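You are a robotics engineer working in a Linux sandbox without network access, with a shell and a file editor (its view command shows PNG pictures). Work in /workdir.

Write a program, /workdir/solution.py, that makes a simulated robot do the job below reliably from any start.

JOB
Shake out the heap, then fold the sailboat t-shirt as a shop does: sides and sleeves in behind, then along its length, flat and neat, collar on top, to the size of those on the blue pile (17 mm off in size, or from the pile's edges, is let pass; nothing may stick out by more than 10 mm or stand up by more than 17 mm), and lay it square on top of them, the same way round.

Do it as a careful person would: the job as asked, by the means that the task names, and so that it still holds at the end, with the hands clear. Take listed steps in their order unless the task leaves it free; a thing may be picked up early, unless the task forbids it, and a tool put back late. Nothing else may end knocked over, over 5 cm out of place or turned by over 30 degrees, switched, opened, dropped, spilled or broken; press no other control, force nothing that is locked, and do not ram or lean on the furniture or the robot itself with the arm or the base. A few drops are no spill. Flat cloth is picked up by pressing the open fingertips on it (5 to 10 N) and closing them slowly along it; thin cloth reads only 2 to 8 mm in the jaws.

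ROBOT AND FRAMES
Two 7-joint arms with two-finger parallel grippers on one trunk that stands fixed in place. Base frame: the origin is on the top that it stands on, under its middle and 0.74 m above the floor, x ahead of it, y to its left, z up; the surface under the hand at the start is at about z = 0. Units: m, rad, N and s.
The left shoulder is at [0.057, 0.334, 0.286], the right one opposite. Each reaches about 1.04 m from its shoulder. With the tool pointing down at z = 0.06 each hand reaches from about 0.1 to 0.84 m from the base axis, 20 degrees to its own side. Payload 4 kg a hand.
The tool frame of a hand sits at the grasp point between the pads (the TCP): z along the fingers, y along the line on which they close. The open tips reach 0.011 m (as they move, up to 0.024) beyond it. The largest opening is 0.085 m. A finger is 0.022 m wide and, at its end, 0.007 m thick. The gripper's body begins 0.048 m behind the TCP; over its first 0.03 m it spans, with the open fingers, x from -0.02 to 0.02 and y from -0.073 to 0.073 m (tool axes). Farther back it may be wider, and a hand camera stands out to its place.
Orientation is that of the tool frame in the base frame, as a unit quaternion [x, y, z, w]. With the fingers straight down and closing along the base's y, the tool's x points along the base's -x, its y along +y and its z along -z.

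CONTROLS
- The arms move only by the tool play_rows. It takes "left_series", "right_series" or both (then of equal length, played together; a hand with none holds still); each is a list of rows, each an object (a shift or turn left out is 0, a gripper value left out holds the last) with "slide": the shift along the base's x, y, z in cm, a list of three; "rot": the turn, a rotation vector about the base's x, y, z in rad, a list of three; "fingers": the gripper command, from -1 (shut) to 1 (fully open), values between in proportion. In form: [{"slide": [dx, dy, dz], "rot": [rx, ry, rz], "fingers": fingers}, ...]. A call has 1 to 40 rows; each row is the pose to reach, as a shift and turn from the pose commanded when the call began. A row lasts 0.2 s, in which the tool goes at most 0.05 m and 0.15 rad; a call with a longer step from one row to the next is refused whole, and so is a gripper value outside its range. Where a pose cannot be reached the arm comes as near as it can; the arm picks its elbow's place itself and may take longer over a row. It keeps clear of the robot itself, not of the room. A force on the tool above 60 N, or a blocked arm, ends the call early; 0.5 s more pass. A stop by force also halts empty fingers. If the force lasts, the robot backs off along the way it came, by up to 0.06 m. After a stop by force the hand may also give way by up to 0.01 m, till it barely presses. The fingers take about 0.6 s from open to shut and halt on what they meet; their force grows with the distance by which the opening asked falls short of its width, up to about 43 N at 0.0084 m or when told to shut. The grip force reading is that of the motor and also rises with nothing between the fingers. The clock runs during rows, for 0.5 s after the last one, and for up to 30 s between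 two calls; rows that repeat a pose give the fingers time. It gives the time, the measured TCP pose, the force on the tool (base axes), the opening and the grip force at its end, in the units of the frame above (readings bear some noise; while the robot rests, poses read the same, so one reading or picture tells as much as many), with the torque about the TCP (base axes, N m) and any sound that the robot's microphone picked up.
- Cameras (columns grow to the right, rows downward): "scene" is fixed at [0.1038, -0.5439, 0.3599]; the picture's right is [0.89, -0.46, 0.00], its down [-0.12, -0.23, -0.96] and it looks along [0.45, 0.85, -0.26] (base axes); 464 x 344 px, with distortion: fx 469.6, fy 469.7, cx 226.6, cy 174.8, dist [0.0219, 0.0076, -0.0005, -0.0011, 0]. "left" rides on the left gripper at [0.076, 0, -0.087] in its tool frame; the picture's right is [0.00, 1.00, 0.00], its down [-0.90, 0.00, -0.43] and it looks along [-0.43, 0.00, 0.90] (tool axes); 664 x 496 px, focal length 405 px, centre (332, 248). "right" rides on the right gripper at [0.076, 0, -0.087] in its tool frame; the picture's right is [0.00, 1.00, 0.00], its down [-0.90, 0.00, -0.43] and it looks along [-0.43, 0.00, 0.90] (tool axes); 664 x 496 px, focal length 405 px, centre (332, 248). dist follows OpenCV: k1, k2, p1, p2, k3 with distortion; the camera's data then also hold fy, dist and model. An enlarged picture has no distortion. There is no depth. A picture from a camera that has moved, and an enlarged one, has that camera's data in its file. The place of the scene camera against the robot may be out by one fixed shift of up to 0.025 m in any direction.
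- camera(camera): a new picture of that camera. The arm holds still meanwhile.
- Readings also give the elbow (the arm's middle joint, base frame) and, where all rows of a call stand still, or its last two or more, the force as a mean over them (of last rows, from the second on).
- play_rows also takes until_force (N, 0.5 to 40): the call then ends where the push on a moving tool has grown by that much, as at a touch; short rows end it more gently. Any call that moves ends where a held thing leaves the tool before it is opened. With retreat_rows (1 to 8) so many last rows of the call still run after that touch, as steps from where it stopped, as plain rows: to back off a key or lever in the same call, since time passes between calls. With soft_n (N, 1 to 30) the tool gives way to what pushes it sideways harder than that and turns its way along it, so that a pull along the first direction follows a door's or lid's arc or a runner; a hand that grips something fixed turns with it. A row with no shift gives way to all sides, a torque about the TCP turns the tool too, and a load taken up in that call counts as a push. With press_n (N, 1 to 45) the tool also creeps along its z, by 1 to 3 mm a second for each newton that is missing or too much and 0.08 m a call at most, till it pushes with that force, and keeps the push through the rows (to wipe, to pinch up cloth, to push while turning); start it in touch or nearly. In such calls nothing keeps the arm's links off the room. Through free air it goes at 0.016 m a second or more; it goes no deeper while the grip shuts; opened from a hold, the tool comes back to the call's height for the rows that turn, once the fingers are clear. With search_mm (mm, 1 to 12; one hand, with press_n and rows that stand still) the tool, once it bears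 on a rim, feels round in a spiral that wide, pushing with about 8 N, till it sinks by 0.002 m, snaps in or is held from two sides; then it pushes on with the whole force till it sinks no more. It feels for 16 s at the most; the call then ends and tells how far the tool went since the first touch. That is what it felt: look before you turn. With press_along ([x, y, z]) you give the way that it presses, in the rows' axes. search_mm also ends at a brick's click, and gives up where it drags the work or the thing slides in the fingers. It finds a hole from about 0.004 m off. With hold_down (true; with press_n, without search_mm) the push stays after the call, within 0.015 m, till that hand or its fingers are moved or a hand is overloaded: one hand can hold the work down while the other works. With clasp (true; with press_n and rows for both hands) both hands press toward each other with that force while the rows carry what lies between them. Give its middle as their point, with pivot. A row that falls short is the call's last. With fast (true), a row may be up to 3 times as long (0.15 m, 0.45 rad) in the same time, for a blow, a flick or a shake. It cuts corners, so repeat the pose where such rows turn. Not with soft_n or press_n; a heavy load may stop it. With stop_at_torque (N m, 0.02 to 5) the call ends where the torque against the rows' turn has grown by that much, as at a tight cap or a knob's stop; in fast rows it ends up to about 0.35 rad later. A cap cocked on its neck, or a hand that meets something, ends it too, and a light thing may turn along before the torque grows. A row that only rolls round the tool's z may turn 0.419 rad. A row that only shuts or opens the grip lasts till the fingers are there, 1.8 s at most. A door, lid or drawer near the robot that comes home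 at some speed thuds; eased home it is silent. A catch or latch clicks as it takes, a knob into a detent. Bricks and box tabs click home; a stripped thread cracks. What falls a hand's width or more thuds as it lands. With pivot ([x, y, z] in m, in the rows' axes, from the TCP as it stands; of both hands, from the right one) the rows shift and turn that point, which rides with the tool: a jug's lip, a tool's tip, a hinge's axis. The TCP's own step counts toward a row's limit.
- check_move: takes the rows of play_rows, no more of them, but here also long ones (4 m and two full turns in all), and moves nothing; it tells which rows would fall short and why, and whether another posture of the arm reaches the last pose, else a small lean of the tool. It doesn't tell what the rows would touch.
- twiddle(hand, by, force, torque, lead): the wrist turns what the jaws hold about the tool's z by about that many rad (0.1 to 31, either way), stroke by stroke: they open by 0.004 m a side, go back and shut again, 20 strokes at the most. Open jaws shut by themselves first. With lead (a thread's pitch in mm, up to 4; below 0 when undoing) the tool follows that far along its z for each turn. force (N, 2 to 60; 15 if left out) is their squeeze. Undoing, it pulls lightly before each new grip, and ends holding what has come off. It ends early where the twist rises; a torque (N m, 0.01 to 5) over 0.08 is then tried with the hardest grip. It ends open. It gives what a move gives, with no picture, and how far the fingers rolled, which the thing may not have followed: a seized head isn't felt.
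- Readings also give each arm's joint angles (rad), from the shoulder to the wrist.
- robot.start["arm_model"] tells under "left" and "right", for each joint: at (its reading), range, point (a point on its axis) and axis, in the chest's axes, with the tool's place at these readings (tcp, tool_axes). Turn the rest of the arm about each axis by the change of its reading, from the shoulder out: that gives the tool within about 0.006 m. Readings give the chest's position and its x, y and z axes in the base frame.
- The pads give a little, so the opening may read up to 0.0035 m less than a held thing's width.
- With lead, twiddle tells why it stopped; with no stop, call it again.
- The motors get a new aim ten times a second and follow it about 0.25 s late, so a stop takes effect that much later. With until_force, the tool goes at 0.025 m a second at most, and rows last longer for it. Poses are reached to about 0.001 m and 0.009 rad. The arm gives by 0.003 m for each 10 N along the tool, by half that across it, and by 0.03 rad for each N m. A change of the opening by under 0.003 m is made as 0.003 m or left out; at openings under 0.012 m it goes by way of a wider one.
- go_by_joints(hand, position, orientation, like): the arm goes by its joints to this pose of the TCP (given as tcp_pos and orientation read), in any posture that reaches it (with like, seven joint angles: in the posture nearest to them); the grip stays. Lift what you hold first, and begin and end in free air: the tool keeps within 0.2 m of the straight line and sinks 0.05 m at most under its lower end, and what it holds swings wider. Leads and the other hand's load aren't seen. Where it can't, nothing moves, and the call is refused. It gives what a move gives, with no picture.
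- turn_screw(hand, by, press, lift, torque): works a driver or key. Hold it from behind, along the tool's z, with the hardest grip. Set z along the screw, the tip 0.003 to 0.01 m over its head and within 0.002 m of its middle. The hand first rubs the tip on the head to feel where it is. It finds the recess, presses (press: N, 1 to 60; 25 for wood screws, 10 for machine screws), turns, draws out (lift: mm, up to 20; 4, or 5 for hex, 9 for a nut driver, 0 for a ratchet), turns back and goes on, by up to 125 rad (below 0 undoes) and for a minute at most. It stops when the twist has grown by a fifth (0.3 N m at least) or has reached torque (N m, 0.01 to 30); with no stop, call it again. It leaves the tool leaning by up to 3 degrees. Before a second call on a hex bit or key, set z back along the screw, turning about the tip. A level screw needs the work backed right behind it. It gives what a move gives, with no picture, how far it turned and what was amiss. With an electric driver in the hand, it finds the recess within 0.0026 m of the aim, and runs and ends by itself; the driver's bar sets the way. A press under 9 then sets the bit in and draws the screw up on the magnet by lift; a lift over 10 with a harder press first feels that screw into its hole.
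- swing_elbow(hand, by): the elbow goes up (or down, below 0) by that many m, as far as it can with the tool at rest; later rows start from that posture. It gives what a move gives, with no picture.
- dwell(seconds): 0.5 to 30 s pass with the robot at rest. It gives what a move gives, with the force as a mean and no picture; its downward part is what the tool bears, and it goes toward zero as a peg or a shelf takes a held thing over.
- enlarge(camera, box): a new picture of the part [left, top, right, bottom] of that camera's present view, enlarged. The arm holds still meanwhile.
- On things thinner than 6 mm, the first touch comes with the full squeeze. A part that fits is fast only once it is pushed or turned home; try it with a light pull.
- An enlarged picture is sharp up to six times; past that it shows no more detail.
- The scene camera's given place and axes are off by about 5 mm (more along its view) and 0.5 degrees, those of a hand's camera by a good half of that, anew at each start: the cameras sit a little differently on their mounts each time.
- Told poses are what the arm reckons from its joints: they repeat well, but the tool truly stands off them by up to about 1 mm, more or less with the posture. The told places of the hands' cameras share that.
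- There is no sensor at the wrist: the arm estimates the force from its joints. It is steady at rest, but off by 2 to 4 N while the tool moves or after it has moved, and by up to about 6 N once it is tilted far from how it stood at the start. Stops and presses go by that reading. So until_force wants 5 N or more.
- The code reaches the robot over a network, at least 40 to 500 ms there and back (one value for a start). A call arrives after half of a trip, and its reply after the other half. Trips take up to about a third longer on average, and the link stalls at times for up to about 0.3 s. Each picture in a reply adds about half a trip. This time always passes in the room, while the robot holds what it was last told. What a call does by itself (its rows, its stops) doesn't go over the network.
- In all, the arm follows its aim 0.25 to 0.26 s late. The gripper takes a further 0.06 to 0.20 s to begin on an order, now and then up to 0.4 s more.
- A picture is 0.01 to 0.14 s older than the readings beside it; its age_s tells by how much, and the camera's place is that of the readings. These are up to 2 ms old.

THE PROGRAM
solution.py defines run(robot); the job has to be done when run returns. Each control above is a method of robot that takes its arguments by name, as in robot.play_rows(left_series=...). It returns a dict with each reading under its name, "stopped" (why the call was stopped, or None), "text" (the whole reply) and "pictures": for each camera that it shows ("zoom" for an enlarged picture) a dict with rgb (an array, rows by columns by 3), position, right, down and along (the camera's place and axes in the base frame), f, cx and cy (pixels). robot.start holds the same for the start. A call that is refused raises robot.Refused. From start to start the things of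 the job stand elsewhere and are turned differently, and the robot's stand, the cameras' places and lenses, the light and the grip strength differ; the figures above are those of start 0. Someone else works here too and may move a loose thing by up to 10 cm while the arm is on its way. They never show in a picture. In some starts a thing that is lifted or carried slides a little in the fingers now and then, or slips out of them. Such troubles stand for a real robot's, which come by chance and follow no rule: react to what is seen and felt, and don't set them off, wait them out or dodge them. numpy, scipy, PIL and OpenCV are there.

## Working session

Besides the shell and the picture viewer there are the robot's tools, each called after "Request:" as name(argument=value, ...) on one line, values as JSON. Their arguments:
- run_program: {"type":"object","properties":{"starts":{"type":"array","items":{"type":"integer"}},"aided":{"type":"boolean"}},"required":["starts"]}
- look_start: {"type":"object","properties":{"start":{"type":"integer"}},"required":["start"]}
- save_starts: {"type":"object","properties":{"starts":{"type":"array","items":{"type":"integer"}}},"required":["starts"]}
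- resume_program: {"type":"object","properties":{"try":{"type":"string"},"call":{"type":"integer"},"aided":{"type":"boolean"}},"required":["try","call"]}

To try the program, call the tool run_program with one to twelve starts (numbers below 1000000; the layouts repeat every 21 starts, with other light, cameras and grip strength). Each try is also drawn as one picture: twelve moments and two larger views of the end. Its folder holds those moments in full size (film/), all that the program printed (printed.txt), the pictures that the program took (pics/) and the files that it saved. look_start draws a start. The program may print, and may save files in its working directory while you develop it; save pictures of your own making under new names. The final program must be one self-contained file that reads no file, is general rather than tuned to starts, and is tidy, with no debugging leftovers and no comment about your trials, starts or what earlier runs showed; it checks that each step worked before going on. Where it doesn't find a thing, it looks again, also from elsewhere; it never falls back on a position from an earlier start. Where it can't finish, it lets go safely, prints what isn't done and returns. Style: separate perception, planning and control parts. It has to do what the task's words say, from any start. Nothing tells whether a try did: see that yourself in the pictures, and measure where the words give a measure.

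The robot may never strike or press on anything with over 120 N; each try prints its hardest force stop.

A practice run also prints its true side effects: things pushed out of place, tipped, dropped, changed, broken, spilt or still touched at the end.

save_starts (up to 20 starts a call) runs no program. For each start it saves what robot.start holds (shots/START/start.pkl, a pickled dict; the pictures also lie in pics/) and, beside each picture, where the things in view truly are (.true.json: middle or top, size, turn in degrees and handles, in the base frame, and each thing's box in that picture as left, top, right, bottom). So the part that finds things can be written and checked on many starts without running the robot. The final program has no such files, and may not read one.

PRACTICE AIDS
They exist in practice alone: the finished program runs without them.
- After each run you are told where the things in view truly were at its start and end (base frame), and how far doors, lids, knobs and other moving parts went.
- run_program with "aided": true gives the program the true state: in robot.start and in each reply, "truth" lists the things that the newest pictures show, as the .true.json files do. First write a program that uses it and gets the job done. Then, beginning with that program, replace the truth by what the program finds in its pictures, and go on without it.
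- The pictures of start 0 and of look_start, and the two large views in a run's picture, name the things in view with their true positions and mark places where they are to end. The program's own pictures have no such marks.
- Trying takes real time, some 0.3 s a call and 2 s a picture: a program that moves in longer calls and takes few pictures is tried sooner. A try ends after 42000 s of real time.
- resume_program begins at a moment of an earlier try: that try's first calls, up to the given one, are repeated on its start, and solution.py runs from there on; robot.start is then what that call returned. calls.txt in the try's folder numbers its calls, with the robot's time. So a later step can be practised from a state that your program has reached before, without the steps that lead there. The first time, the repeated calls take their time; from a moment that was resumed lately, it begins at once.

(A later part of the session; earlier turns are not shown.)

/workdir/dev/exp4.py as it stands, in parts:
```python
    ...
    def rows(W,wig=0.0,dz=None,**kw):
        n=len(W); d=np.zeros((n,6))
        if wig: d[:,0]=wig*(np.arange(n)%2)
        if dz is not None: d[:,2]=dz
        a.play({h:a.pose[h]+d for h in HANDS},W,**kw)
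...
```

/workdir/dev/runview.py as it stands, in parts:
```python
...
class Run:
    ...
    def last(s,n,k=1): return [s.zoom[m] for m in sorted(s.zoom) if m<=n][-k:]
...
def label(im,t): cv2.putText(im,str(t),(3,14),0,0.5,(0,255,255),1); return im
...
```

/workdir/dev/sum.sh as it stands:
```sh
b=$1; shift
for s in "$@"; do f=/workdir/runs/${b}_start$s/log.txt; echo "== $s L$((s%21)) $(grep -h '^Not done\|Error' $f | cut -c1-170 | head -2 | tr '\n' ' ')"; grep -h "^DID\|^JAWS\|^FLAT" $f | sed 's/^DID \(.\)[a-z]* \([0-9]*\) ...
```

```bash
cd /workdir/dev; cat > v17.py <<'E'
import sys
from runview import *
b=sys.argv[1]; rows=[]
for s in sys.argv[2:]:
    r=Run(f'{b}_start{s}'); ims=[cv2.resize(cv2.imread(r.last(e[1])[0]),(400,297)) for e in r.g('SNAP')[:3]]
    rows.append(label(np.hstack(ims),s))
cv2.imwrite('/workdir/view/a.png',np.vstack(rows))
E
./py v17.py 024 480 473 465 501; for s in 474 495; do echo == $s; grep -n "^PLAN\|^DID\|^JAWS\|Backing\|^SITE\|^#" ../runs/024_start$s/log.txt | awk -F: '{print $0}' | tail -n 48 | head -n 30 | cut -c1-330; done
```

```text
== 474
156:#123 swing_elbow n=0 {'hand': 'right', 'by': 0.024501457220304928} real=3 t=242.7 r:[0.503, -0.332, 0.074] w=0.0480 g=0.1 F=[0.2, -1.2, -2.8] q=[0.2, 0.7, 0.3, 1.8, -0.4, 0.8, 0.8] e=[0.32, -0.3, 0.62] !! right hand out of reach, approached as far as the arm can: row 1
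157:#124 check_move n=14 {} real=2 t=None !! left hand would fall short: row 7 (row 7: the arm would meet the other arm; short by 0.012 m and 0.017 rad; another posture of the arm reaches the last pose)
158:#125 check_move n=5 {} real=1 t=None
159:#126 play_rows n=5 {} real=5 t=244.8 l:[0.349, -0.325, 0.073] w=0.0480 g=0.1 F=[0.8, 0.1, -1.6] q=[1.1, 1.2, -0.4, 0.5, 0.6, 1.4, 2.4] e=[0.24, -0.03, 0.42] r:[0.509, -0.329, 0.073] w=0.0480 g=0.1 F=[-0.5, -1.8, -1.5] q=[0.2, 0.7, 0.3, 1.8, -0.4, 0.8, 0.9] e=[0.32, -0.3, 0.61]
160:#127 check_move n=14 {} real=2 t=None !! left hand would fall short: row 7 (row 7: the arm would meet the other arm; short by 0.012 m and 0.035 rad; another posture of the arm reaches the last pose)
161:#128 check_move n=4 {} real=1 t=None
162:#129 play_rows n=4 {} real=5 t=246.5 l:[0.346, -0.323, 0.075] w=0.0480 g=0.2 F=[0.4, -1.3, 0.8] q=[1.1, 1.2, -0.5, 0.6, 0.6, 1.4, 2.6] e=[0.24, -0.02, 0.43] r:[0.515, -0.325, 0.073] w=0.0480 g=0.0 F=[0.9, -2.1, 0.1] q=[0.1, 0.7, 0.2, 1.7, -0.3, 0.8, 1.1] e=[0.33, -0.3, 0.61]
163:#130 swing_elbow n=0 {'hand': 'left', 'by': 0.03256924748929517} real=4 t=247.9 l:[0.345, -0.322, 0.073] w=0.0480 g=0.0 F=[1.0, 0.1, -0.3] q=[1.2, 1.2, -0.2, 0.6, 0.3, 1.4, 2.7] e=[0.22, -0.03, 0.44] !! left hand out of reach, approached as far as the arm can: row 1
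164:#131 check_move n=17 {} real=2 t=None
165:PLAN 131 6.0 {'left': (array([ 0.348, -0.321,  0.004, -4.006, -0.125, -0.008]), array([ 0.371,  0.063,  0.018, -2.306, -0.418, -0.024]), np.float64(0.42)), 'right': (array([ 0.512, -0.324,  0.004,  0.835,  0.074, -0.067]), array([ 0.499,  0.061,  0.018, -0.865,  0.006,  0.4  ]), np.float64(0.4))}
166:#132 camera n=0 {'camera': 'left'} real=2 t=None
167:#133 camera n=0 {'camera': 'right'} real=3 t=None
168:#134 check_move n=2 {} real=1 t=None
169:#135 play_rows n=2 {} real=16 t=250.0 l:[0.345, -0.321, 0.029] w=0.0480 g=0.0 F=[-0.3, 0.6, -1.2] q=[1.2, 1.2, -0.2, 0.6, 0.3, 1.3, 2.7] e=[0.22, -0.03, 0.42] r:[0.514, -0.326, 0.027] w=0.0480 g=0.0 F=[1.3, -0.7, -0.8] q=[0.1, 0.8, 0.2, 1.7, -0.3, 0.7, 1.2] e=[0.35, -0.3, 0.59]
170:#136 play_rows n=9 {'press_n': 8.5, 'press_along': [0, 0, -1]} real=75 t=252.4 l:[0.356, -0.315, 0.026] w=0.0185 g=1.3 F=[-2.5, -1.1, 10.5] q=[1.1, 1.2, -0.2, 0.7, 0.3, 1.2, 2.7] e=[0.23, -0.03, 0.43] r:[0.505, -0.317, 0.026] w=0.0187 g=1.8 F=[1.4, -3.0, 11.6] q=[0.1, 0.8, 0.2, 1.8, -0.3, 0.7, 1.1] e=[0.35, -0.3, 0.59]
171:#137 play_rows n=2 {} real=45 t=253.9 l:[0.363, -0.31, 0.028] w=0.0035 g=5.8 F=[-1.1, -1.4, 9.4] q=[1.1, 1.2, -0.2, 0.7, 0.3, 1.2, 2.7] e=[0.24, -0.02, 0.43] r:[0.499, -0.311, 0.027] w=0.0040 g=7.0 F=[3.0, -2.8, 9.2] q=[0.1, 0.7, 0.2, 1.8, -0.3, 0.7, 1.1] e=[0.35, -0.3, 0.59]
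172:JAWS 3.5/6 4.0/7
173:#138 check_move n=21 {} real=5 t=None !! left hand would fall short: row 12 (row 12: the arm would meet the other arm; short by 0.01 m and 0.035 rad; another posture of the arm reaches the last pose)
174:#139 play_rows n=10 {} real=124 t=257.8 l:[0.365, -0.112, 0.188] w=0.0035 g=5.0 F=[0.2, 0.9, -1.4] q=[1.3, 0.5, 0.4, 1.7, -0.2, 0.7, 2.3] e=[0.12, 0.15, 0.66] r:[0.494, -0.116, 0.19] w=0.0040 g=7.4 F=[1.9, -1.3, -1.3] q=[1.0, 0.7, 0.7, 1.4, -0.2, 1.3, -0.3] e=[0.22, -0.11, 0.61]
175:#140 swing_elbow n=0 {'hand': 'left', 'by': 0.023346482546660812} real=33 t=258.7 l:[0.364, -0.112, 0.188] w=0.0035 g=4.9 F=[0.4, 0.3, -0.4] q=[1.3, 0.5, 0.4, 1.7, -0.2, 0.7, 2.3] e=[0.12, 0.15, 0.66] !! left hand out of reach, approached as far as the arm can: row 1
176:#141 swing_elbow n=0 {'hand': 'right', 'by': 0.0404367229307314} real=59 t=260.2 r:[0.494, -0.116, 0.191] w=0.0040 g=7.5 F=[1.6, -2.1, -1.7] q=[0.8, 0.6, 0.4, 1.4, -0.1, 1.3, -0.4] e=[0.24, -0.15, 0.62] !! right hand out of reach, approached as far as the arm can: row 1
177:#142 play_rows n=11 {} real=93 t=262.7 l:[0.364, -0.018, 0.113] w=0.0032 g=4.8 F=[0.3, -0.4, -0.4] q=[1.2, 0.5, 0.4, 2.1, -0.4, 0.3, 2.2] e=[0.14, 0.15, 0.66] r:[0.499, -0.006, 0.105] w=0.0040 g=7.2 F=[1.2, -1.3, 1.7] q=[0.9, 1.0, 0.3, 1.1, 0.1, 1.4, -1.2] e=[0.28, -0.06, 0.53] !! left hand out of reach, approached as far as
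178:#143 swing_elbow n=0 {'hand': 'left', 'by': 0.02382820746890411} real=30 t=263.7 l:[0.364, -0.018, 0.113] w=0.0032 g=5.4 F=[0.2, -0.5, -0.4] q=[1.2, 0.5, 0.4, 2.1, -0.4, 0.3, 2.2] e=[0.14, 0.15, 0.66] !! left hand out of reach, approached as far as the arm can: row 1
179:#144 swing_elbow n=0 {'hand': 'right', 'by': 0.023240531486327303} real=28 t=264.6 r:[0.499, -0.007, 0.105] w=0.0040 g=7.2 F=[1.2, -1.5, 1.5] q=[0.9, 1.0, 0.3, 1.1, 0.1, 1.4, -1.2] e=[0.28, -0.06, 0.53] !! right hand out of reach, approached as far as the arm can: row 1
180:#145 check_move n=6 {} real=4 t=None
181:#146 play_rows n=6 {} real=82 t=267.1 l:[0.362, 0.063, 0.04] w=0.0032 g=5.1 F=[-0.3, -1.5, -0.2] q=[1.5, 0.7, 0.7, 2.3, -0.7, 0.1, 2.0] e=[0.09, 0.06, 0.6] r:[0.499, 0.07, 0.04] w=0.0040 g=7.3 F=[0.5, -2.2, 0.9] q=[1.0, 1.2, 0.4, 0.8, -0.1, 1.5, -1.7] e=[0.28, -0.01, 0.44]
183:#147 play_rows n=5 {} real=98 t=271.0 l:[0.358, 0.054, 0.09] w=0.0285 g=0.1 F=[-0.8, 0.4, -0.7] q=[1.8, 0.7, 1.1, 2.2, -0.9, 0.4, 2.3] e=[0.01, 0.04, 0.59] r:[0.491, 0.076, 0.094] w=0.0280 g=0.0 F=[1.3, -1.5, 0.4] q=[1.0, 1.1, 0.4, 0.7, -0.0, 1.6, -1.6] e=[0.27, -0.01, 0.46] !! left hand out of reach, approached as far as th
184:DID True 147 17:12:40
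185:#148 check_move n=19 {} real=2 t=None !! left hand would fall short: row 1 (row 1: the arm would meet the other arm; short by 0.009 m and 0.0 rad; another posture of the arm reaches the last pose)
186:#149 swing_elbow n=0 {'hand': 'left', 'by': 0.08689354217965271} real=4 t=272.9 l:[0.358, 0.054, 0.089] w=0.0285 g=0.0 F=[0.7, 0.2, 0.5] q=[1.7, 0.7, 1.0, 2.2, -0.7, 0.3, 2.0] e=[0.03, 0.07, 0.61] !! left hand out of reach, approached as far as the arm can: row 1
== 495
140:#107 check_move n=17 {} real=3 t=None !! left hand would fall short: row 10 (row 10: the arm would meet the other arm; short by 0.03 m and 0.105 rad; another posture of the arm reaches the last pose)
141:#108 check_move n=20 {} real=1 t=None
142:#109 play_rows n=20 {} real=15 t=214.9 l:[0.369, -0.306, 0.103] w=0.0479 g=0.0 F=[0.7, -0.4, 0.0] q=[1.1, 1.1, -0.3, 0.7, 0.4, 1.3, 1.8] e=[0.24, -0.01, 0.47] r:[0.519, -0.349, 0.103] w=0.0482 g=0.0 F=[-1.1, 2.7, -0.5] q=[0.1, 0.6, 0.3, 1.7, -0.3, 0.9, 1.0] e=[0.31, -0.31, 0.63]
143:#110 check_move n=6 {} real=1 t=None
144:#111 play_rows n=6 {} real=6 t=216.9 l:[0.372, -0.329, 0.076] w=0.0479 g=0.1 F=[1.9, -2.4, 2.2] q=[1.1, 1.2, -0.3, 0.5, 0.5, 1.4, 2.4] e=[0.23, -0.03, 0.43] r:[0.532, -0.333, 0.074] w=0.0482 g=0.1 F=[-2.6, 1.0, 0.2] q=[0.1, 0.7, 0.3, 1.7, -0.4, 0.9, 1.0] e=[0.33, -0.3, 0.6]
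145:#112 check_move n=15 {} real=2 t=None !! left hand would fall short: row 7 (row 7: the arm would meet the other arm; short by 0.023 m and 0.07 rad; another posture of the arm reaches the last pose)
146:#113 check_move n=20 {} real=1 t=None
147:#114 play_rows n=20 {} real=15 t=222.0 l:[0.375, -0.332, 0.1] w=0.0479 g=0.1 F=[0.9, -1.0, 1.1] q=[1.3, 1.2, 0.0, 0.5, 0.3, 1.4, -0.0] e=[0.18, -0.04, 0.43] r:[0.523, -0.336, 0.103] w=0.0482 g=0.3 F=[-1.0, 0.7, -0.8] q=[0.2, 0.7, 0.4, 1.7, -0.4, 0.9, 0.6] e=[0.31, -0.29, 0.62]
148:#115 check_move n=10 {} real=1 t=None !! left hand would fall short: row 6 (row 6: the arm would meet the other arm; short by 0.0 m and 0.122 rad; another posture of the arm reaches the last pose)
149:#116 play_rows n=4 {} real=5 t=223.8 l:[0.376, -0.333, 0.104] w=0.0479 g=0.1 F=[1.6, -2.7, 0.9] q=[1.3, 1.2, 0.1, 0.5, 0.2, 1.4, -0.5] e=[0.17, -0.05, 0.43] r:[0.522, -0.336, 0.104] w=0.0482 g=0.0 F=[0.4, 0.8, -1.5] q=[0.2, 0.6, 0.4, 1.7, -0.4, 0.9, 0.6] e=[0.31, -0.29, 0.62]
150:#117 swing_elbow n=0 {'hand': 'right', 'by': 0.026535392588848388} real=3 t=224.8 r:[0.522, -0.336, 0.104] w=0.0482 g=0.0 F=[-0.1, 0.6, -1.4] q=[0.2, 0.6, 0.4, 1.7, -0.4, 0.9, 0.6] e=[0.31, -0.29, 0.62] !! right hand out of reach, approached as far as the arm can: row 1
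151:#118 check_move n=6 {} real=1 t=None !! left hand would fall short: row 5 (row 5: the arm would meet the other arm; short by 0.0 m and 0.105 rad; another posture of the arm reaches the last pose)
152:#119 play_rows n=3 {} real=4 t=226.3 l:[0.377, -0.334, 0.102] w=0.0479 g=0.0 F=[0.6, -0.8, 0.3] q=[1.3, 1.2, 0.2, 0.4, 0.2, 1.4, -0.9] e=[0.17, -0.05, 0.42] r:[0.521, -0.337, 0.104] w=0.0482 g=0.1 F=[0.6, 0.6, -1.5] q=[0.2, 0.6, 0.4, 1.7, -0.4, 0.9, 0.5] e=[0.31, -0.29, 0.62]
153:#120 swing_elbow n=0 {'hand': 'right', 'by': 0.026358576065467747} real=3 t=227.3 r:[0.521, -0.337, 0.104] w=0.0482 g=0.0 F=[0.9, 0.4, -1.6] q=[0.2, 0.6, 0.4, 1.7, -0.4, 0.9, 0.5] e=[0.31, -0.3, 0.62] !! right hand out of reach, approached as far as the arm can: row 1
154:#121 check_move n=3 {} real=1 t=None
155:#122 play_rows n=3 {} real=4 t=229.0 l:[0.377, -0.334, 0.074] w=0.0479 g=0.2 F=[2.5, -0.8, -0.7] q=[1.3, 1.3, 0.3, 0.5, 0.1, 1.3, -1.2] e=[0.16, -0.06, 0.41] r:[0.52, -0.337, 0.073] w=0.0482 g=0.0 F=[0.1, 0.3, 0.0] q=[0.1, 0.7, 0.3, 1.7, -0.4, 0.8, 0.5] e=[0.33, -0.3, 0.61]
156:#123 swing_elbow n=0 {'hand': 'right', 'by': 0.02516644213232964} real=3 t=230.1 r:[0.52, -0.337, 0.073] w=0.0482 g=0.0 F=[0.2, 0.2, -0.4] q=[0.1, 0.7, 0.3, 1.7, -0.4, 0.8, 0.5] e=[0.33, -0.31, 0.61] !! right hand out of reach, approached as far as the arm can: row 1
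157:#124 check_move n=17 {} real=1 t=None
158:PLAN 124 2.0 {'left': (array([ 0.386, -0.333,  0.004, -0.115, -0.384, -0.056]), array([0.397, 0.065, 0.018, 0.085, 0.006, 0.8  ]), np.float64(1.25)), 'right': (array([ 0.519, -0.335,  0.004,  0.085,  0.046, -0.096]), array([ 0.525,  0.063,  0.018, -0.115,  0.147,  0.259]), np.float64(0.4))}
159:#125 camera n=0 {'camera': 'left'} real=2 t=None
160:#126 camera n=0 {'camera': 'right'} real=2 t=None
161:#127 check_move n=2 {} real=1 t=None
162:#128 play_rows n=2 {} real=14 t=232.1 l:[0.378, -0.334, 0.029] w=0.0479 g=0.3 F=[1.9, -1.3, 1.1] q=[1.3, 1.3, 0.3, 0.5, 0.1, 1.3, -1.2] e=[0.16, -0.06, 0.39] r:[0.52, -0.337, 0.028] w=0.0482 g=0.4 F=[1.1, 1.1, 1.0] q=[0.1, 0.8, 0.2, 1.8, -0.4, 0.7, 0.5] e=[0.35, -0.31, 0.59]
163:#129 play_rows n=9 {'press_n': 8.5, 'press_along': [0, 0, -1]} real=75 t=234.5 l:[0.379, -0.322, 0.03] w=0.0158 g=0.1 F=[0.6, -1.9, 9.0] q=[1.4, 1.3, 0.3, 0.7, 0.1, 1.2, -1.2] e=[0.15, -0.06, 0.42] r:[0.521, -0.323, 0.026] w=0.0166 g=1.8 F=[-1.3, -1.3, 11.4] q=[0.1, 0.8, 0.2, 1.8, -0.4, 0.7, 0.5] e=[0.35, -0.3, 0.59]
164:#130 play_rows n=2 {} real=58 t=236.1 l:[0.38, -0.314, 0.031] w=0.0000 g=29.1 F=[-0.1, -3.0, 8.2] q=[1.4, 1.2, 0.3, 0.7, 0.1, 1.1, -1.2] e=[0.15, -0.05, 0.43] r:[0.52, -0.315, 0.028] w=0.0061 g=5.3 F=[0.0, -1.2, 9.2] q=[0.1, 0.8, 0.2, 1.8, -0.4, 0.7, 0.4] e=[0.35, -0.3, 0.59]
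165:JAWS 0.0/29 6.1/5
167:#131 play_rows n=5 {} real=142 t=240.2 l:[0.369, -0.306, 0.076] w=0.0400 g=0.0 F=[1.8, -2.5, 0.6] q=[1.6, 1.4, 1.4, 0.8, -1.0, 1.4, -0.8] e=[0.05, -0.08, 0.37] r:[0.519, -0.31, 0.078] w=0.0400 g=0.1 F=[-1.3, 2.3, -0.2] q=[0.2, 0.7, 0.3, 1.7, -0.3, 0.8, 0.4] e=[0.32, -0.3, 0.61]
168:DID False 131 17:04:10
169:#132 check_move n=9 {} real=1 t=None !! left hand would fall short: row 1, 2 (row 1: the arm would meet the other arm; short by 0.022 m and 0.0 rad; another posture of the arm reaches the last pose)
170:#133 swing_elbow n=0 {'hand': 'left', 'by': 0.11669839972446981} real=3 t=241.4 l:[0.369, -0.306, 0.076] w=0.0400 g=0.1 F=[1.9, -2.0, 1.4] q=[1.6, 1.4, 1.4, 0.8, -1.0, 1.4, -0.8] e=[0.05, -0.08, 0.37] !! left hand out of reach, approached as far as the arm can: row 1
```

View /workdir/view/a.png

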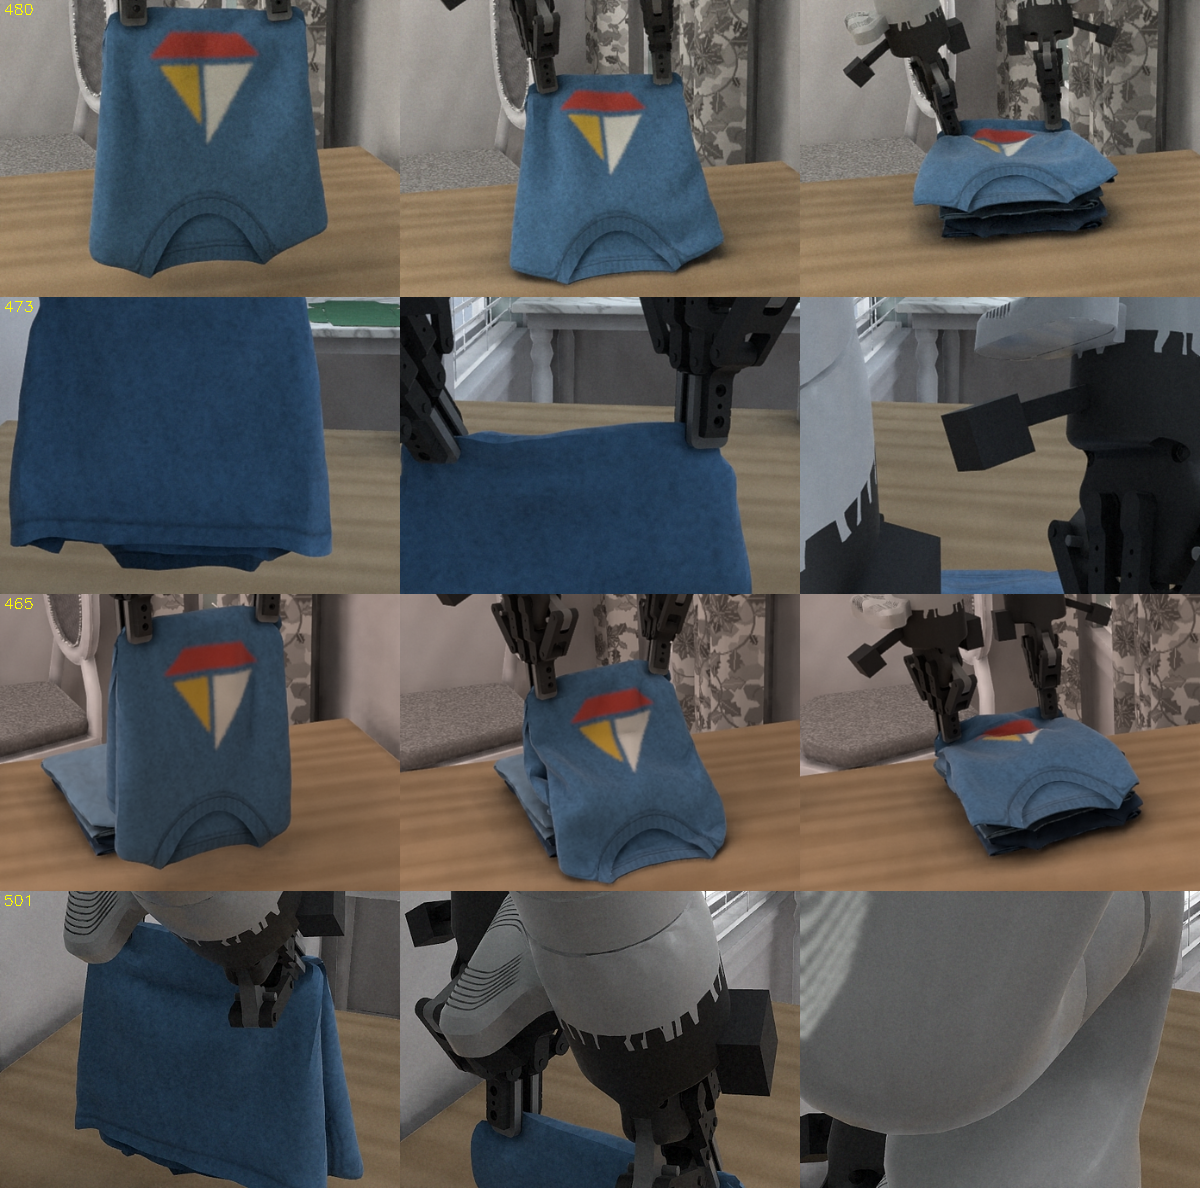

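```bash
cd /workdir/dev; cp -r ../src ../src_v10; ls ../runs | grep "^02[012]" | tr '\n' ' '; cat v14.py; cat v12.py; S=$(ls ../runs | grep "^022" | sed 's/.*start//'); bash sum.sh 022 $S | cut -c1-330
```

```text
020_start337 020_start340 020_start341 020_start342 020_start343 020_start344 020_start346 020_start347 020_start349 020_start352 020_start355 020_start356 021_start358 021_start360 021_start362 021_start363 021_start367 021_start369 021_start373 021_start374 021_start376 021_start377 021_start383 021_start384 022_start400 022_start402 022_start404 022_start405 022_start406 022_start409 022_start410 022_start411 022_start416 022_start418 022_start419 022_start426 import sys
from runview import *
b=sys.argv[1]; rows=[[],[],[]]
def frame(r):
    body=r.body
    for s in r.g('SLID')[:1]: w=nums(s[2]); body=Box(body.at(w[1],w[2]),body.angle+w[3],0,0)
    v=nums(r.g('STRIP')[0][2]); return Box(body.at(v[0],v[1]),body.angle+v[2],v[3],v[4])
def planned(r,after,im,box,hx,hy,res,end=False):
    pl=[x for x in r.g('PLAN') if x[1]>=after][0][2]; v=[nums(t) for t in re.findall(r'array\(\[([^\]]*)\]',pl)]
    for p,c in zip((v[1],v[3]) if end else (v[0],v[2]),((0,0,255),(0,255,0))):
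        q=box.local(np.array(p[:2])); P=lambda a:(int((a[0]+hx)/res),int((hy-a[1])/res))
        d=box.local(box.centre+along(p[3]+np.pi/2))*(0.004 if end else 0.0255); cv2.line(im,P(q-d),P(q+d),c,1); cv2.circle(im,P(q+d),3,c,1); cv2.circle(im,P(q-d),3,c,1)
    return [x for x in r.g('JAWS') if x[1]>=after][0][2][5:]
res=0.0007 if len(sys.argv)<=6 else 0.0011
for s in sys.argv[2:]:
    r=Run(f'{b}_start{s}'); st=frame(r); e=r.g('STRIP')[0]
    box=Box(st.at(0,0.13),st.angle,0,0); im=pic(r.at('STRIP')[0],box,0.125,0.11,res,0.008); t=planned(r,e[1],im,box,0.125,0.11,res); rows[0].append(label(im,f'{s} {t}'))
    box=Box(st.at(0,-0.175),st.angle,0,0); im=pic(r.at('PACKET')[0],box,0.125,0.135,res,0.016); planned(r,e[1],im,box,0.125,0.135,res,True)
    rows[1].append(mark(im,0.125,0.135,res,st.width/2,0.175-st.length/2,0.14))
    if r.g('STACK'):
        p=nums([x for x in r.g('PILE') if x[1]<r.g('STACK')[0][1]][-1][2]); pile=Box(p[1:3],p[3]+np.pi,0,0)
        rows[2].append(mark(pic(r.at('STACK',0,2)[0],pile,0.125,0.135,res,0.059),0.125,0.135,res,0.0945,-0.1145,0.1145))
    else: rows[2].append(rows[1][-1]*0)
cv2.imwrite('/workdir/view/a.png',np.vstack([np.hstack(x) for x in rows]))
import sys
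from runview import *
ims=[]
for d in sorted(sum((glob.glob(f'/workdir/runs/{b}_start*') for b in sys.argv[1:]),[])):
    try: r=Run(os.path.basename(d))
    except Exception: continue
    if not r.g('STACK'): continue
    p=nums([x for x in r.g('PILE') if x[1]<r.g('STACK')[0][1]][-1][2]); pile=Box(p[1:3],p[3],0,0); res=0.0011
    ims.append(label(mark(pic(r.at('STACK',-1,2)[0],pile,0.125,0.14,res,0.059),0.125,0.14,res,0.0945,-0.1145,0.1145),r.name[1:3]+' '+str(r.start)+' L%d'%(r.start%21)))
cv2.imwrite('/workdir/view/a.png',grid(ims,7))
== 400 L1 
 4.3 4.3 T54 |  3.3 3.3 T80 | flat=T  4.0 2.3 T106 |  2.3 T128 |  2.3 2.3 T147 |  2.3 4.0 T167 |  7.3 6.9 T195 | 
PACKET [-0.002 -0.177] -0.023 0.182 0.203 STACK 205 [ 0.008 -0.002  0.013 -0.01 ] 0.066 0.007 [] 
== 402 L3 
 5.6 7.6 T52 |  3.6 2.0 T76 | flat=T  2.8 2.8 T94 | T111 |  3.1 2.8 T128 |  5.6 8.1 T151 |  2.0 4.5 T179 |  5.6 3.1 T200 | flat=T 

== 404 L5 
 6.1 6.7 T94 |  6.1 3.2 T120 | flat=T  30.1 2.6 F139 |  2.9 3.2 T162 |  4.5 T185 | T205 |  4.5 1.9 T225 |  2.9 3.5 T246 |  6.1 4.5 T275 |  7.7 3.5 T301 | 
PACKET [-0.008 -0.178] 0.008 0.208 0.238 STACK 285 [ 0.029 -0.006  0.009 -0.009] 0.064 0.012 STACK 312 [ 0.014 -0.001  0.005 -0.01 ] 0.076 0.013 [] STACK 331 [ 0.01   0.001  0.004 -0.01 ] 0.069 0.011 [] STACK 348 [ 0.009  0.001  0.006 -0.01 ] 0.067 0.007 [] 
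== 405 L6 Not done: the shirt would not lie flat. 
 8.6 3.5 T63 |  4.3 2.3 T87 | flat=T  2.3 2.7 T103 | T118 |  4.3 2.7 T136 |  5.5 3.1 T156 |  4.3 8.2 T187 |  3.1 9.4 T241 |  2.7 3.5 T268 |  3.1 2.7 T329 |  5.9 3.5 F369 |  4.3 3.9 T397 |  2.7 3.5 T418 |  3.9 3.1 T444 | flat=F  4.3 2.7 T472 | 
PACKET [-0.004 -0.177] 0.001 0.199 0.230 STACK 195 [ 0.019  0.006  0.    -0.002] 0.066 0.01 STACK 215 [ 0.023 -0.002  0.005 -0.001] 0.065 0.008 
== 406 L7 Not done: no free way for the arms was found. 
 6.1 6.8 T48 |  4.4 6.8 T70 | flat=T  2.5 6.1 T86 |  5.5 3.2 T103 |  2.5 2.9 T120 |  8.0 5.5 T143 |  2.5 2.9 T167 |  2.1 4.7 F226 | 

== 409 L10 
 5.2 7.5 T75 |  4.3 5.2 T98 | flat=T  2.3 2.9 T115 |  2.9 6.4 T137 |  4.3 3.5 T154 |  7.2 6.1 T188 | 
PACKET [ 0.006 -0.174] 0.005 0.193 0.226 STACK 200 [ 0.013 -0.015 -0.003 -0.004] 0.068 0.014 [] STACK 320 [ 0.009 -0.007 -0.006  0.001] 0.073 0.015 [] STACK 344 [ 0.014 -0.017 -0.003 -0.003] 0.068 0.009 [] 
== 410 L11 
 6.8 6.8 T49 |  3.6 6.0 T73 | flat=T  2.8 2.4 T91 |  3.6 2.8 T114 |  3.2 5.6 T139 | flat=T  2.8 2.8 T156 | T170 |  2.8 3.2 T194 |  4.0 3.6 T210 |  7.6 7.6 T239 | 
PACKET [-0.006 -0.174] 0.081 0.197 0.231 STACK 250 [ 0.009 -0.003  0.003 -0.001] 0.07 0.01 [] STACK 266 [ 0.009 -0.004  0.004 -0.001] 0.069 0.009 [] 
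== 411 L12 
 5.5 7.7 T51 |  3.3 7.9 T71 | flat=T  2.4 2.9 T88 |  3.3 2.9 T104 |  4.4 5.3 T124 |  7.9 7.3 T151 |  3.5 5.9 T181 |  7.7 3.3 T204 |  5.3 3.5 T224 |  5.9 4.0 T245 |  2.4 3.5 T270 | flat=F  3.3 3.5 T289 | flat=F  3.3 3.5 T308 | flat=T 
PACKET [-0.01  -0.178] 0.122 0.183 0.212 STACK 161 [-0.002 -0.009 -0.003  0.001] 0.071 0.008 [] 
== 416 L17 Not done: the shirt would not lie flat. 
 8.1 8.1 T69 |  3.2 6.0 T88 | flat=T  2.9 2.9 T106 | T121 |  3.2 2.9 T137 |  3.6 4.0 T161 |  0.0 7.2 F196 |  6.0 7.5 T218 |  3.2 6.0 T240 |  4.4 4.4 T261 |  5.6 5.2 T287 | flat=F  5.6 3.2 T310 |  3.2 2.9 T329 | flat=F  4.0 5.6 T352 | 
PACKET [-0.006 -0.177] 0.100 0.177 0.228 
== 418 L19 
 5.5 4.7 T49 |  2.5 3.2 T69 | flat=T  2.5 2.5 T88 |  5.5 2.5 T109 |  2.7 3.2 T126 |  7.3 8.8 T156 | 
PACKET [-0.008 -0.164] 0.011 0.187 0.228 STACK 165 [ 0.006  0.002 -0.    -0.009] 0.074 0.009 [] STACK 182 [ 0.005  0.002  0.    -0.009] 0.073 0.008 [] 
== 419 L20 
 4.9 7.3 T79 |  5.9 6.7 T101 |  3.2 3.5 T120 |  6.5 2.7 T139 | flat=T  5.9 3.2 T157 |  5.7 4.1 T178 |  2.4 3.2 T198 |  2.7 4.3 T219 |  8.1 8.1 T248 | 
PACKET [-0.    -0.175] 0.015 0.192 0.234 STACK 260 [-0.008  0.002 -0.005 -0.003] 0.069 0.013 [] STACK 280 [-0.008  0.002 -0.005 -0.002] 0.068 0.008 [] 
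== 426 L6 Not done: a side is not folded in. 
 7.9 6.1 T50 |  3.6 2.5 T77 | flat=T  2.5 0.0 F95 |  2.9 2.5 T123 |  6.5 5.8 T141 |  4.3 3.6 T162 |  6.8 7.6 T191 |  4.7 7.9 F376 |  10.8 8.6 T416 |  4.0 2.9 T435 |  6.5 3.6 T454 | flat=T  4.3 1.4 T473 |  6.1 4.7 T490 |  4.3 3.2 T506 | 
PACKET [-0.001 -0.181] 0.044 0.182 0.216 STACK 201 [ 0.022 -0.017  0.005  0.003] 0.061 0.012 STACK 261 [ 0.021 -0.005 -0.004  0.008] 0.064 0.011 STACK 319 [ 0.021 -0.004 -0.004  0.008] 0.063 0.012 STACK 335 [ 0.021 -0.005 -0.004  0.008] 0.065 0.009 
```

```bash
cd /workdir; diff src_v8/f_job.py src/f_job.py; diff src_v8/c_space.py src/c_space.py;  diff src_v8/b_perception.py src/b_perception.py; diff src_v8/e_control.py src/e_control.py | head -60; diff src_v8/a_base.py src/a_base.py
```

```text
192,193c192,196
<             if self.perform(hem_lay(corners, up if cloth.face_up else -up, self.site, skews) for skews in SKEWS):
<                 lie = Lie(flat_area(self.site), -self.site.up)
---
>             try:
>                 if self.perform(hem_lay(corners, up if cloth.face_up else -up, self.site, skews) for skews in SKEWS):
>                     lie = Lie(flat_area(self.site), -self.site.up)
>             except Blocked:
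>                 lie = self.open_out(Lie(lie.outline, -up))
230,231c233,234
<         """Folds the collar end over the hem, and gives the packet."""
<         self.insist(lambda deeper: length_folds(*shoulders(self.cloth, strip), strip, self.space.pile, deeper),
---
>         """Folds the hem up to the shoulders, and gives the packet, which lies on its front."""
>         self.insist(lambda deeper: length_folds(hem_holds(self.cloth, strip, deeper), strip, deeper),
234,240c237,241
<         area = Box(strip.at(0.0, -0.15), strip.angle, 0.27, 0.32).corners()
<         self.see(area, 0.34, 0.016)
<         packet, pile = fit_box(self.cloth.mask, strip.angle + np.pi), self.space.pile
<         droop = max(0.0, -self.table.inside(packet.at(0.0, pile.length - packet.length / 2)))
<         misfit = max(abs(packet.length - pile.length) - droop, abs(packet.width - pile.width))
<         if not self.cloth.face_up or misfit > 0.03:
<             raise Misfolded("the shirt is not folded to the size of the pile", Lie(area, strip.up))
---
>         area = Box(strip.at(0.0, 0.105), strip.angle, 0.27, 0.32).corners()
>         self.see(area, 0.34, 0.012)
>         packet, pile = fit_box(self.cloth.mask, strip.angle), self.space.pile
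>         if max(abs(packet.length - pile.length), abs(packet.width - pile.width)) > 0.03:
>             raise Misfolded("the shirt is not folded to the size of the pile", Lie(area, -strip.up))
251c252,253
<             return stackings(fold_holds(self.cloth, box, deeper), box, pile, ground)
---
>             box.height = ground
>             return stackings(fold_holds(self.cloth, box, deeper), box, pile, self.cloth.face_up)
255c257
<         self.insist(lambda deeper: steps(packet.angle, deeper), packet.corners(0.045), 0.34, 0.016)
---
>         self.insist(lambda deeper: steps(packet.angle, deeper), packet.corners(0.045), 0.34, 0.012)
45a46,50
> def crossing(move):
>     """How far the right hand gets to the left of the left one."""
>     return np.max(move["right"][:, 1] - move["left"][:, 1]) if len(move) == 2 else 0.0
> 
> 
87,88c92,93
<     def meets_wall(self, move):
<         """Whether a hand on its path would surely touch a wall."""
---
>     def is_risky(self, move):
>         """Whether a hand on its path would surely touch a wall, or the arms could get entangled."""
90c95,96
<         return any((self.from_walls(centres) - radii)[:, :len(HAND_BALLS)].min() < -0.018 for centres, radii in balls)
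---
>         return (any((self.from_walls(centres) - radii)[:, :len(HAND_BALLS)].min() < -0.018 for centres, radii in balls)
>                 or crossing(move) > 0.22)
162,163c168
<             crossed = np.max(move["right"][:, 1] - move["left"][:, 1])
<             cost = fits[0][0] + fits[1][0] + shortage(room) + 30 * max(0.0, crossed - 0.03)
---
>             cost = fits[0][0] + fits[1][0] + shortage(room) + np.interp(crossing(move), (0.03, 0.14, 0.5), (0, 3, 90))
106c106,107
<         Rows that stay out of reach with the elbows raised end the move, unless it is to go on regardless.
---
>         Rows that stay out of reach with the elbows raised end the move, unless it is to go on regardless:
>         then it is taken up again where a call has ended early.
128c129,134
<                 self.check_arrival(part(count), 0.05 if regardless else 0.02)
---
>                 reached = done + self.rows_reached(part(count), 0.05 if regardless else 0.02)
>                 if reached < done + count:
>                     if not regardless:
>                         raise Blocked("a move fell short")
>                     self.raise_elbows(0.02)
>                     return self.follow({hand: path[reached:] for hand, path in rows.items()}, step, widths[reached:], True)
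133c139,140
<     def check_arrival(self, rows, tolerance):
---
>     def rows_reached(self, rows, tolerance):
>         """How many of the rows just played the hands have got through."""
137c144,145
<         if max(np.linalg.norm(self.pose[hand][:3] - path[-1, :3]) for hand, path in rows.items()) > tolerance:
---
>         misses = np.max([np.linalg.norm(path[:, :3] - self.pose[hand][:3], axis=1) for hand, path in rows.items()], axis=0)
>         if misses.min() > tolerance:
138a147
>         return len(misses) if misses[-1] < misses.min() + 0.01 else int(misses.argmin()) + 1
271c280
<         self.check_arrival(rows, 0.05)
---
>         self.rows_reached(rows, 0.05)
```

```bash
cd /workdir/dev; ./py v12.py 019 020 021 022
```

```text
Traceback (most recent call last):
  File "/workdir/dev/v12.py", line 9, in <module>
    ims.append(label(mark(pic(r.at('STACK',-1,2)[0],pile,0.125,0.14,res,0.059),0.125,0.14,res,0.0945,-0.1145,0.1145),r.name[1:3]+' '+str(r.start)+' L%d'%(r.start%21)))
                              ~~~~~~~~~~~~~~~~~~^^^
IndexError: list index out of range
```

View /workdir/view/a.png

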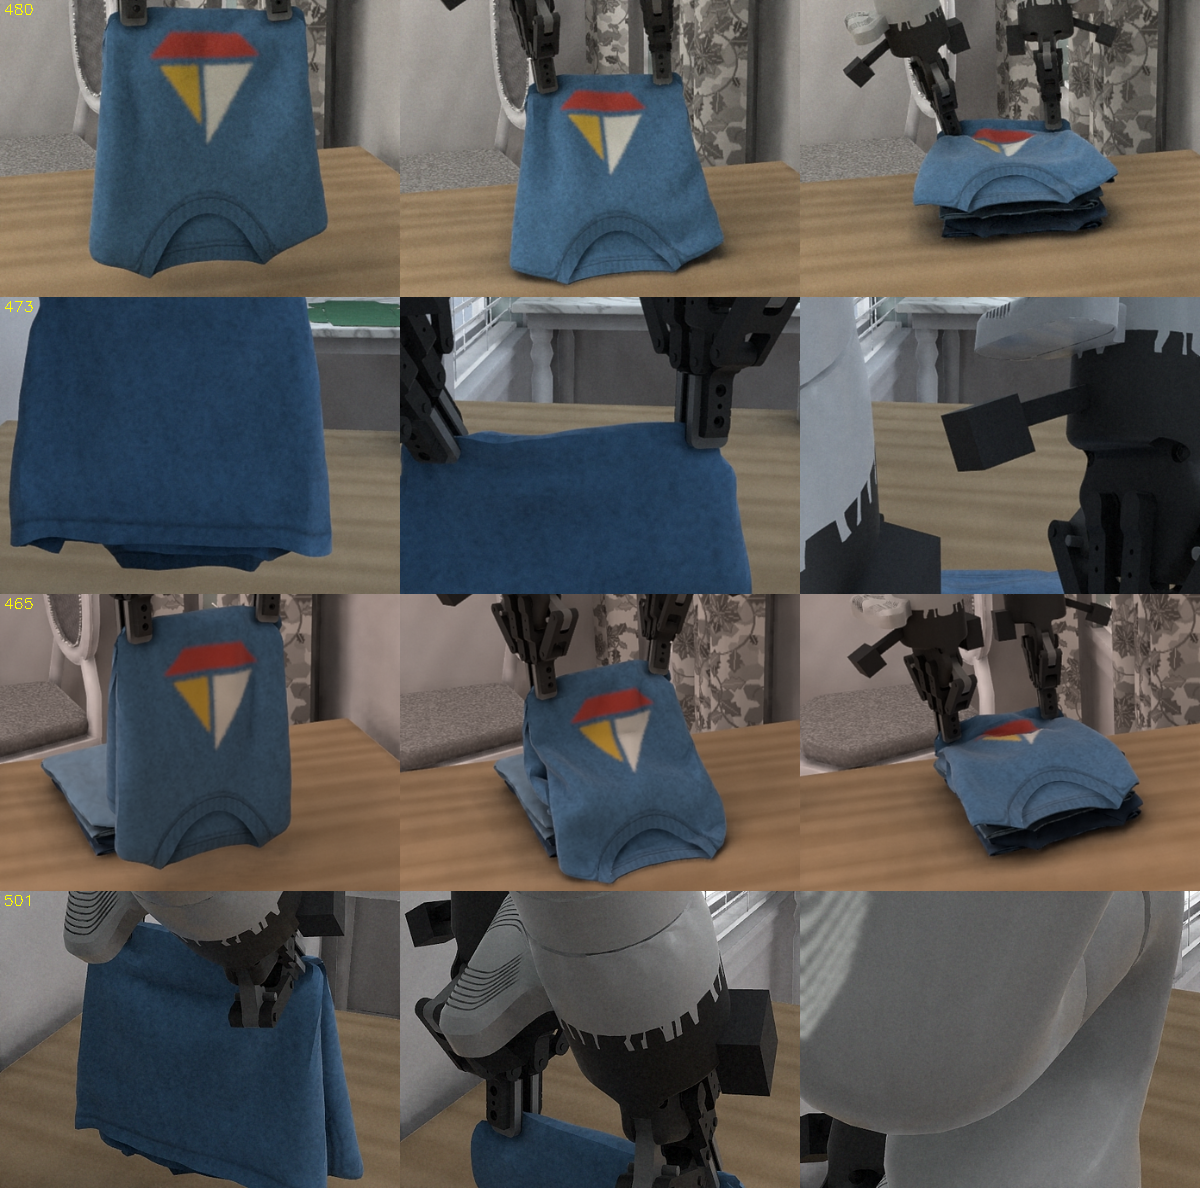

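```bash
cd /workdir/dev; sed -i "s/    if not r.g('STACK'): continue/    if not r.g('STACK') or not r.at('STACK',-1,2): continue/" v12.py; ./py v12.py 019 020 021 022; ls ../runs | cut -c1-3 | uniq -c | tail -8; df -h /workdir | tail -1
```

```text
     12 017
     12 018
     12 019
     12 020
     12 021
     12 022
     12 023
     12 024
/dev/vda        252G  2.6G   79G   4% /
```

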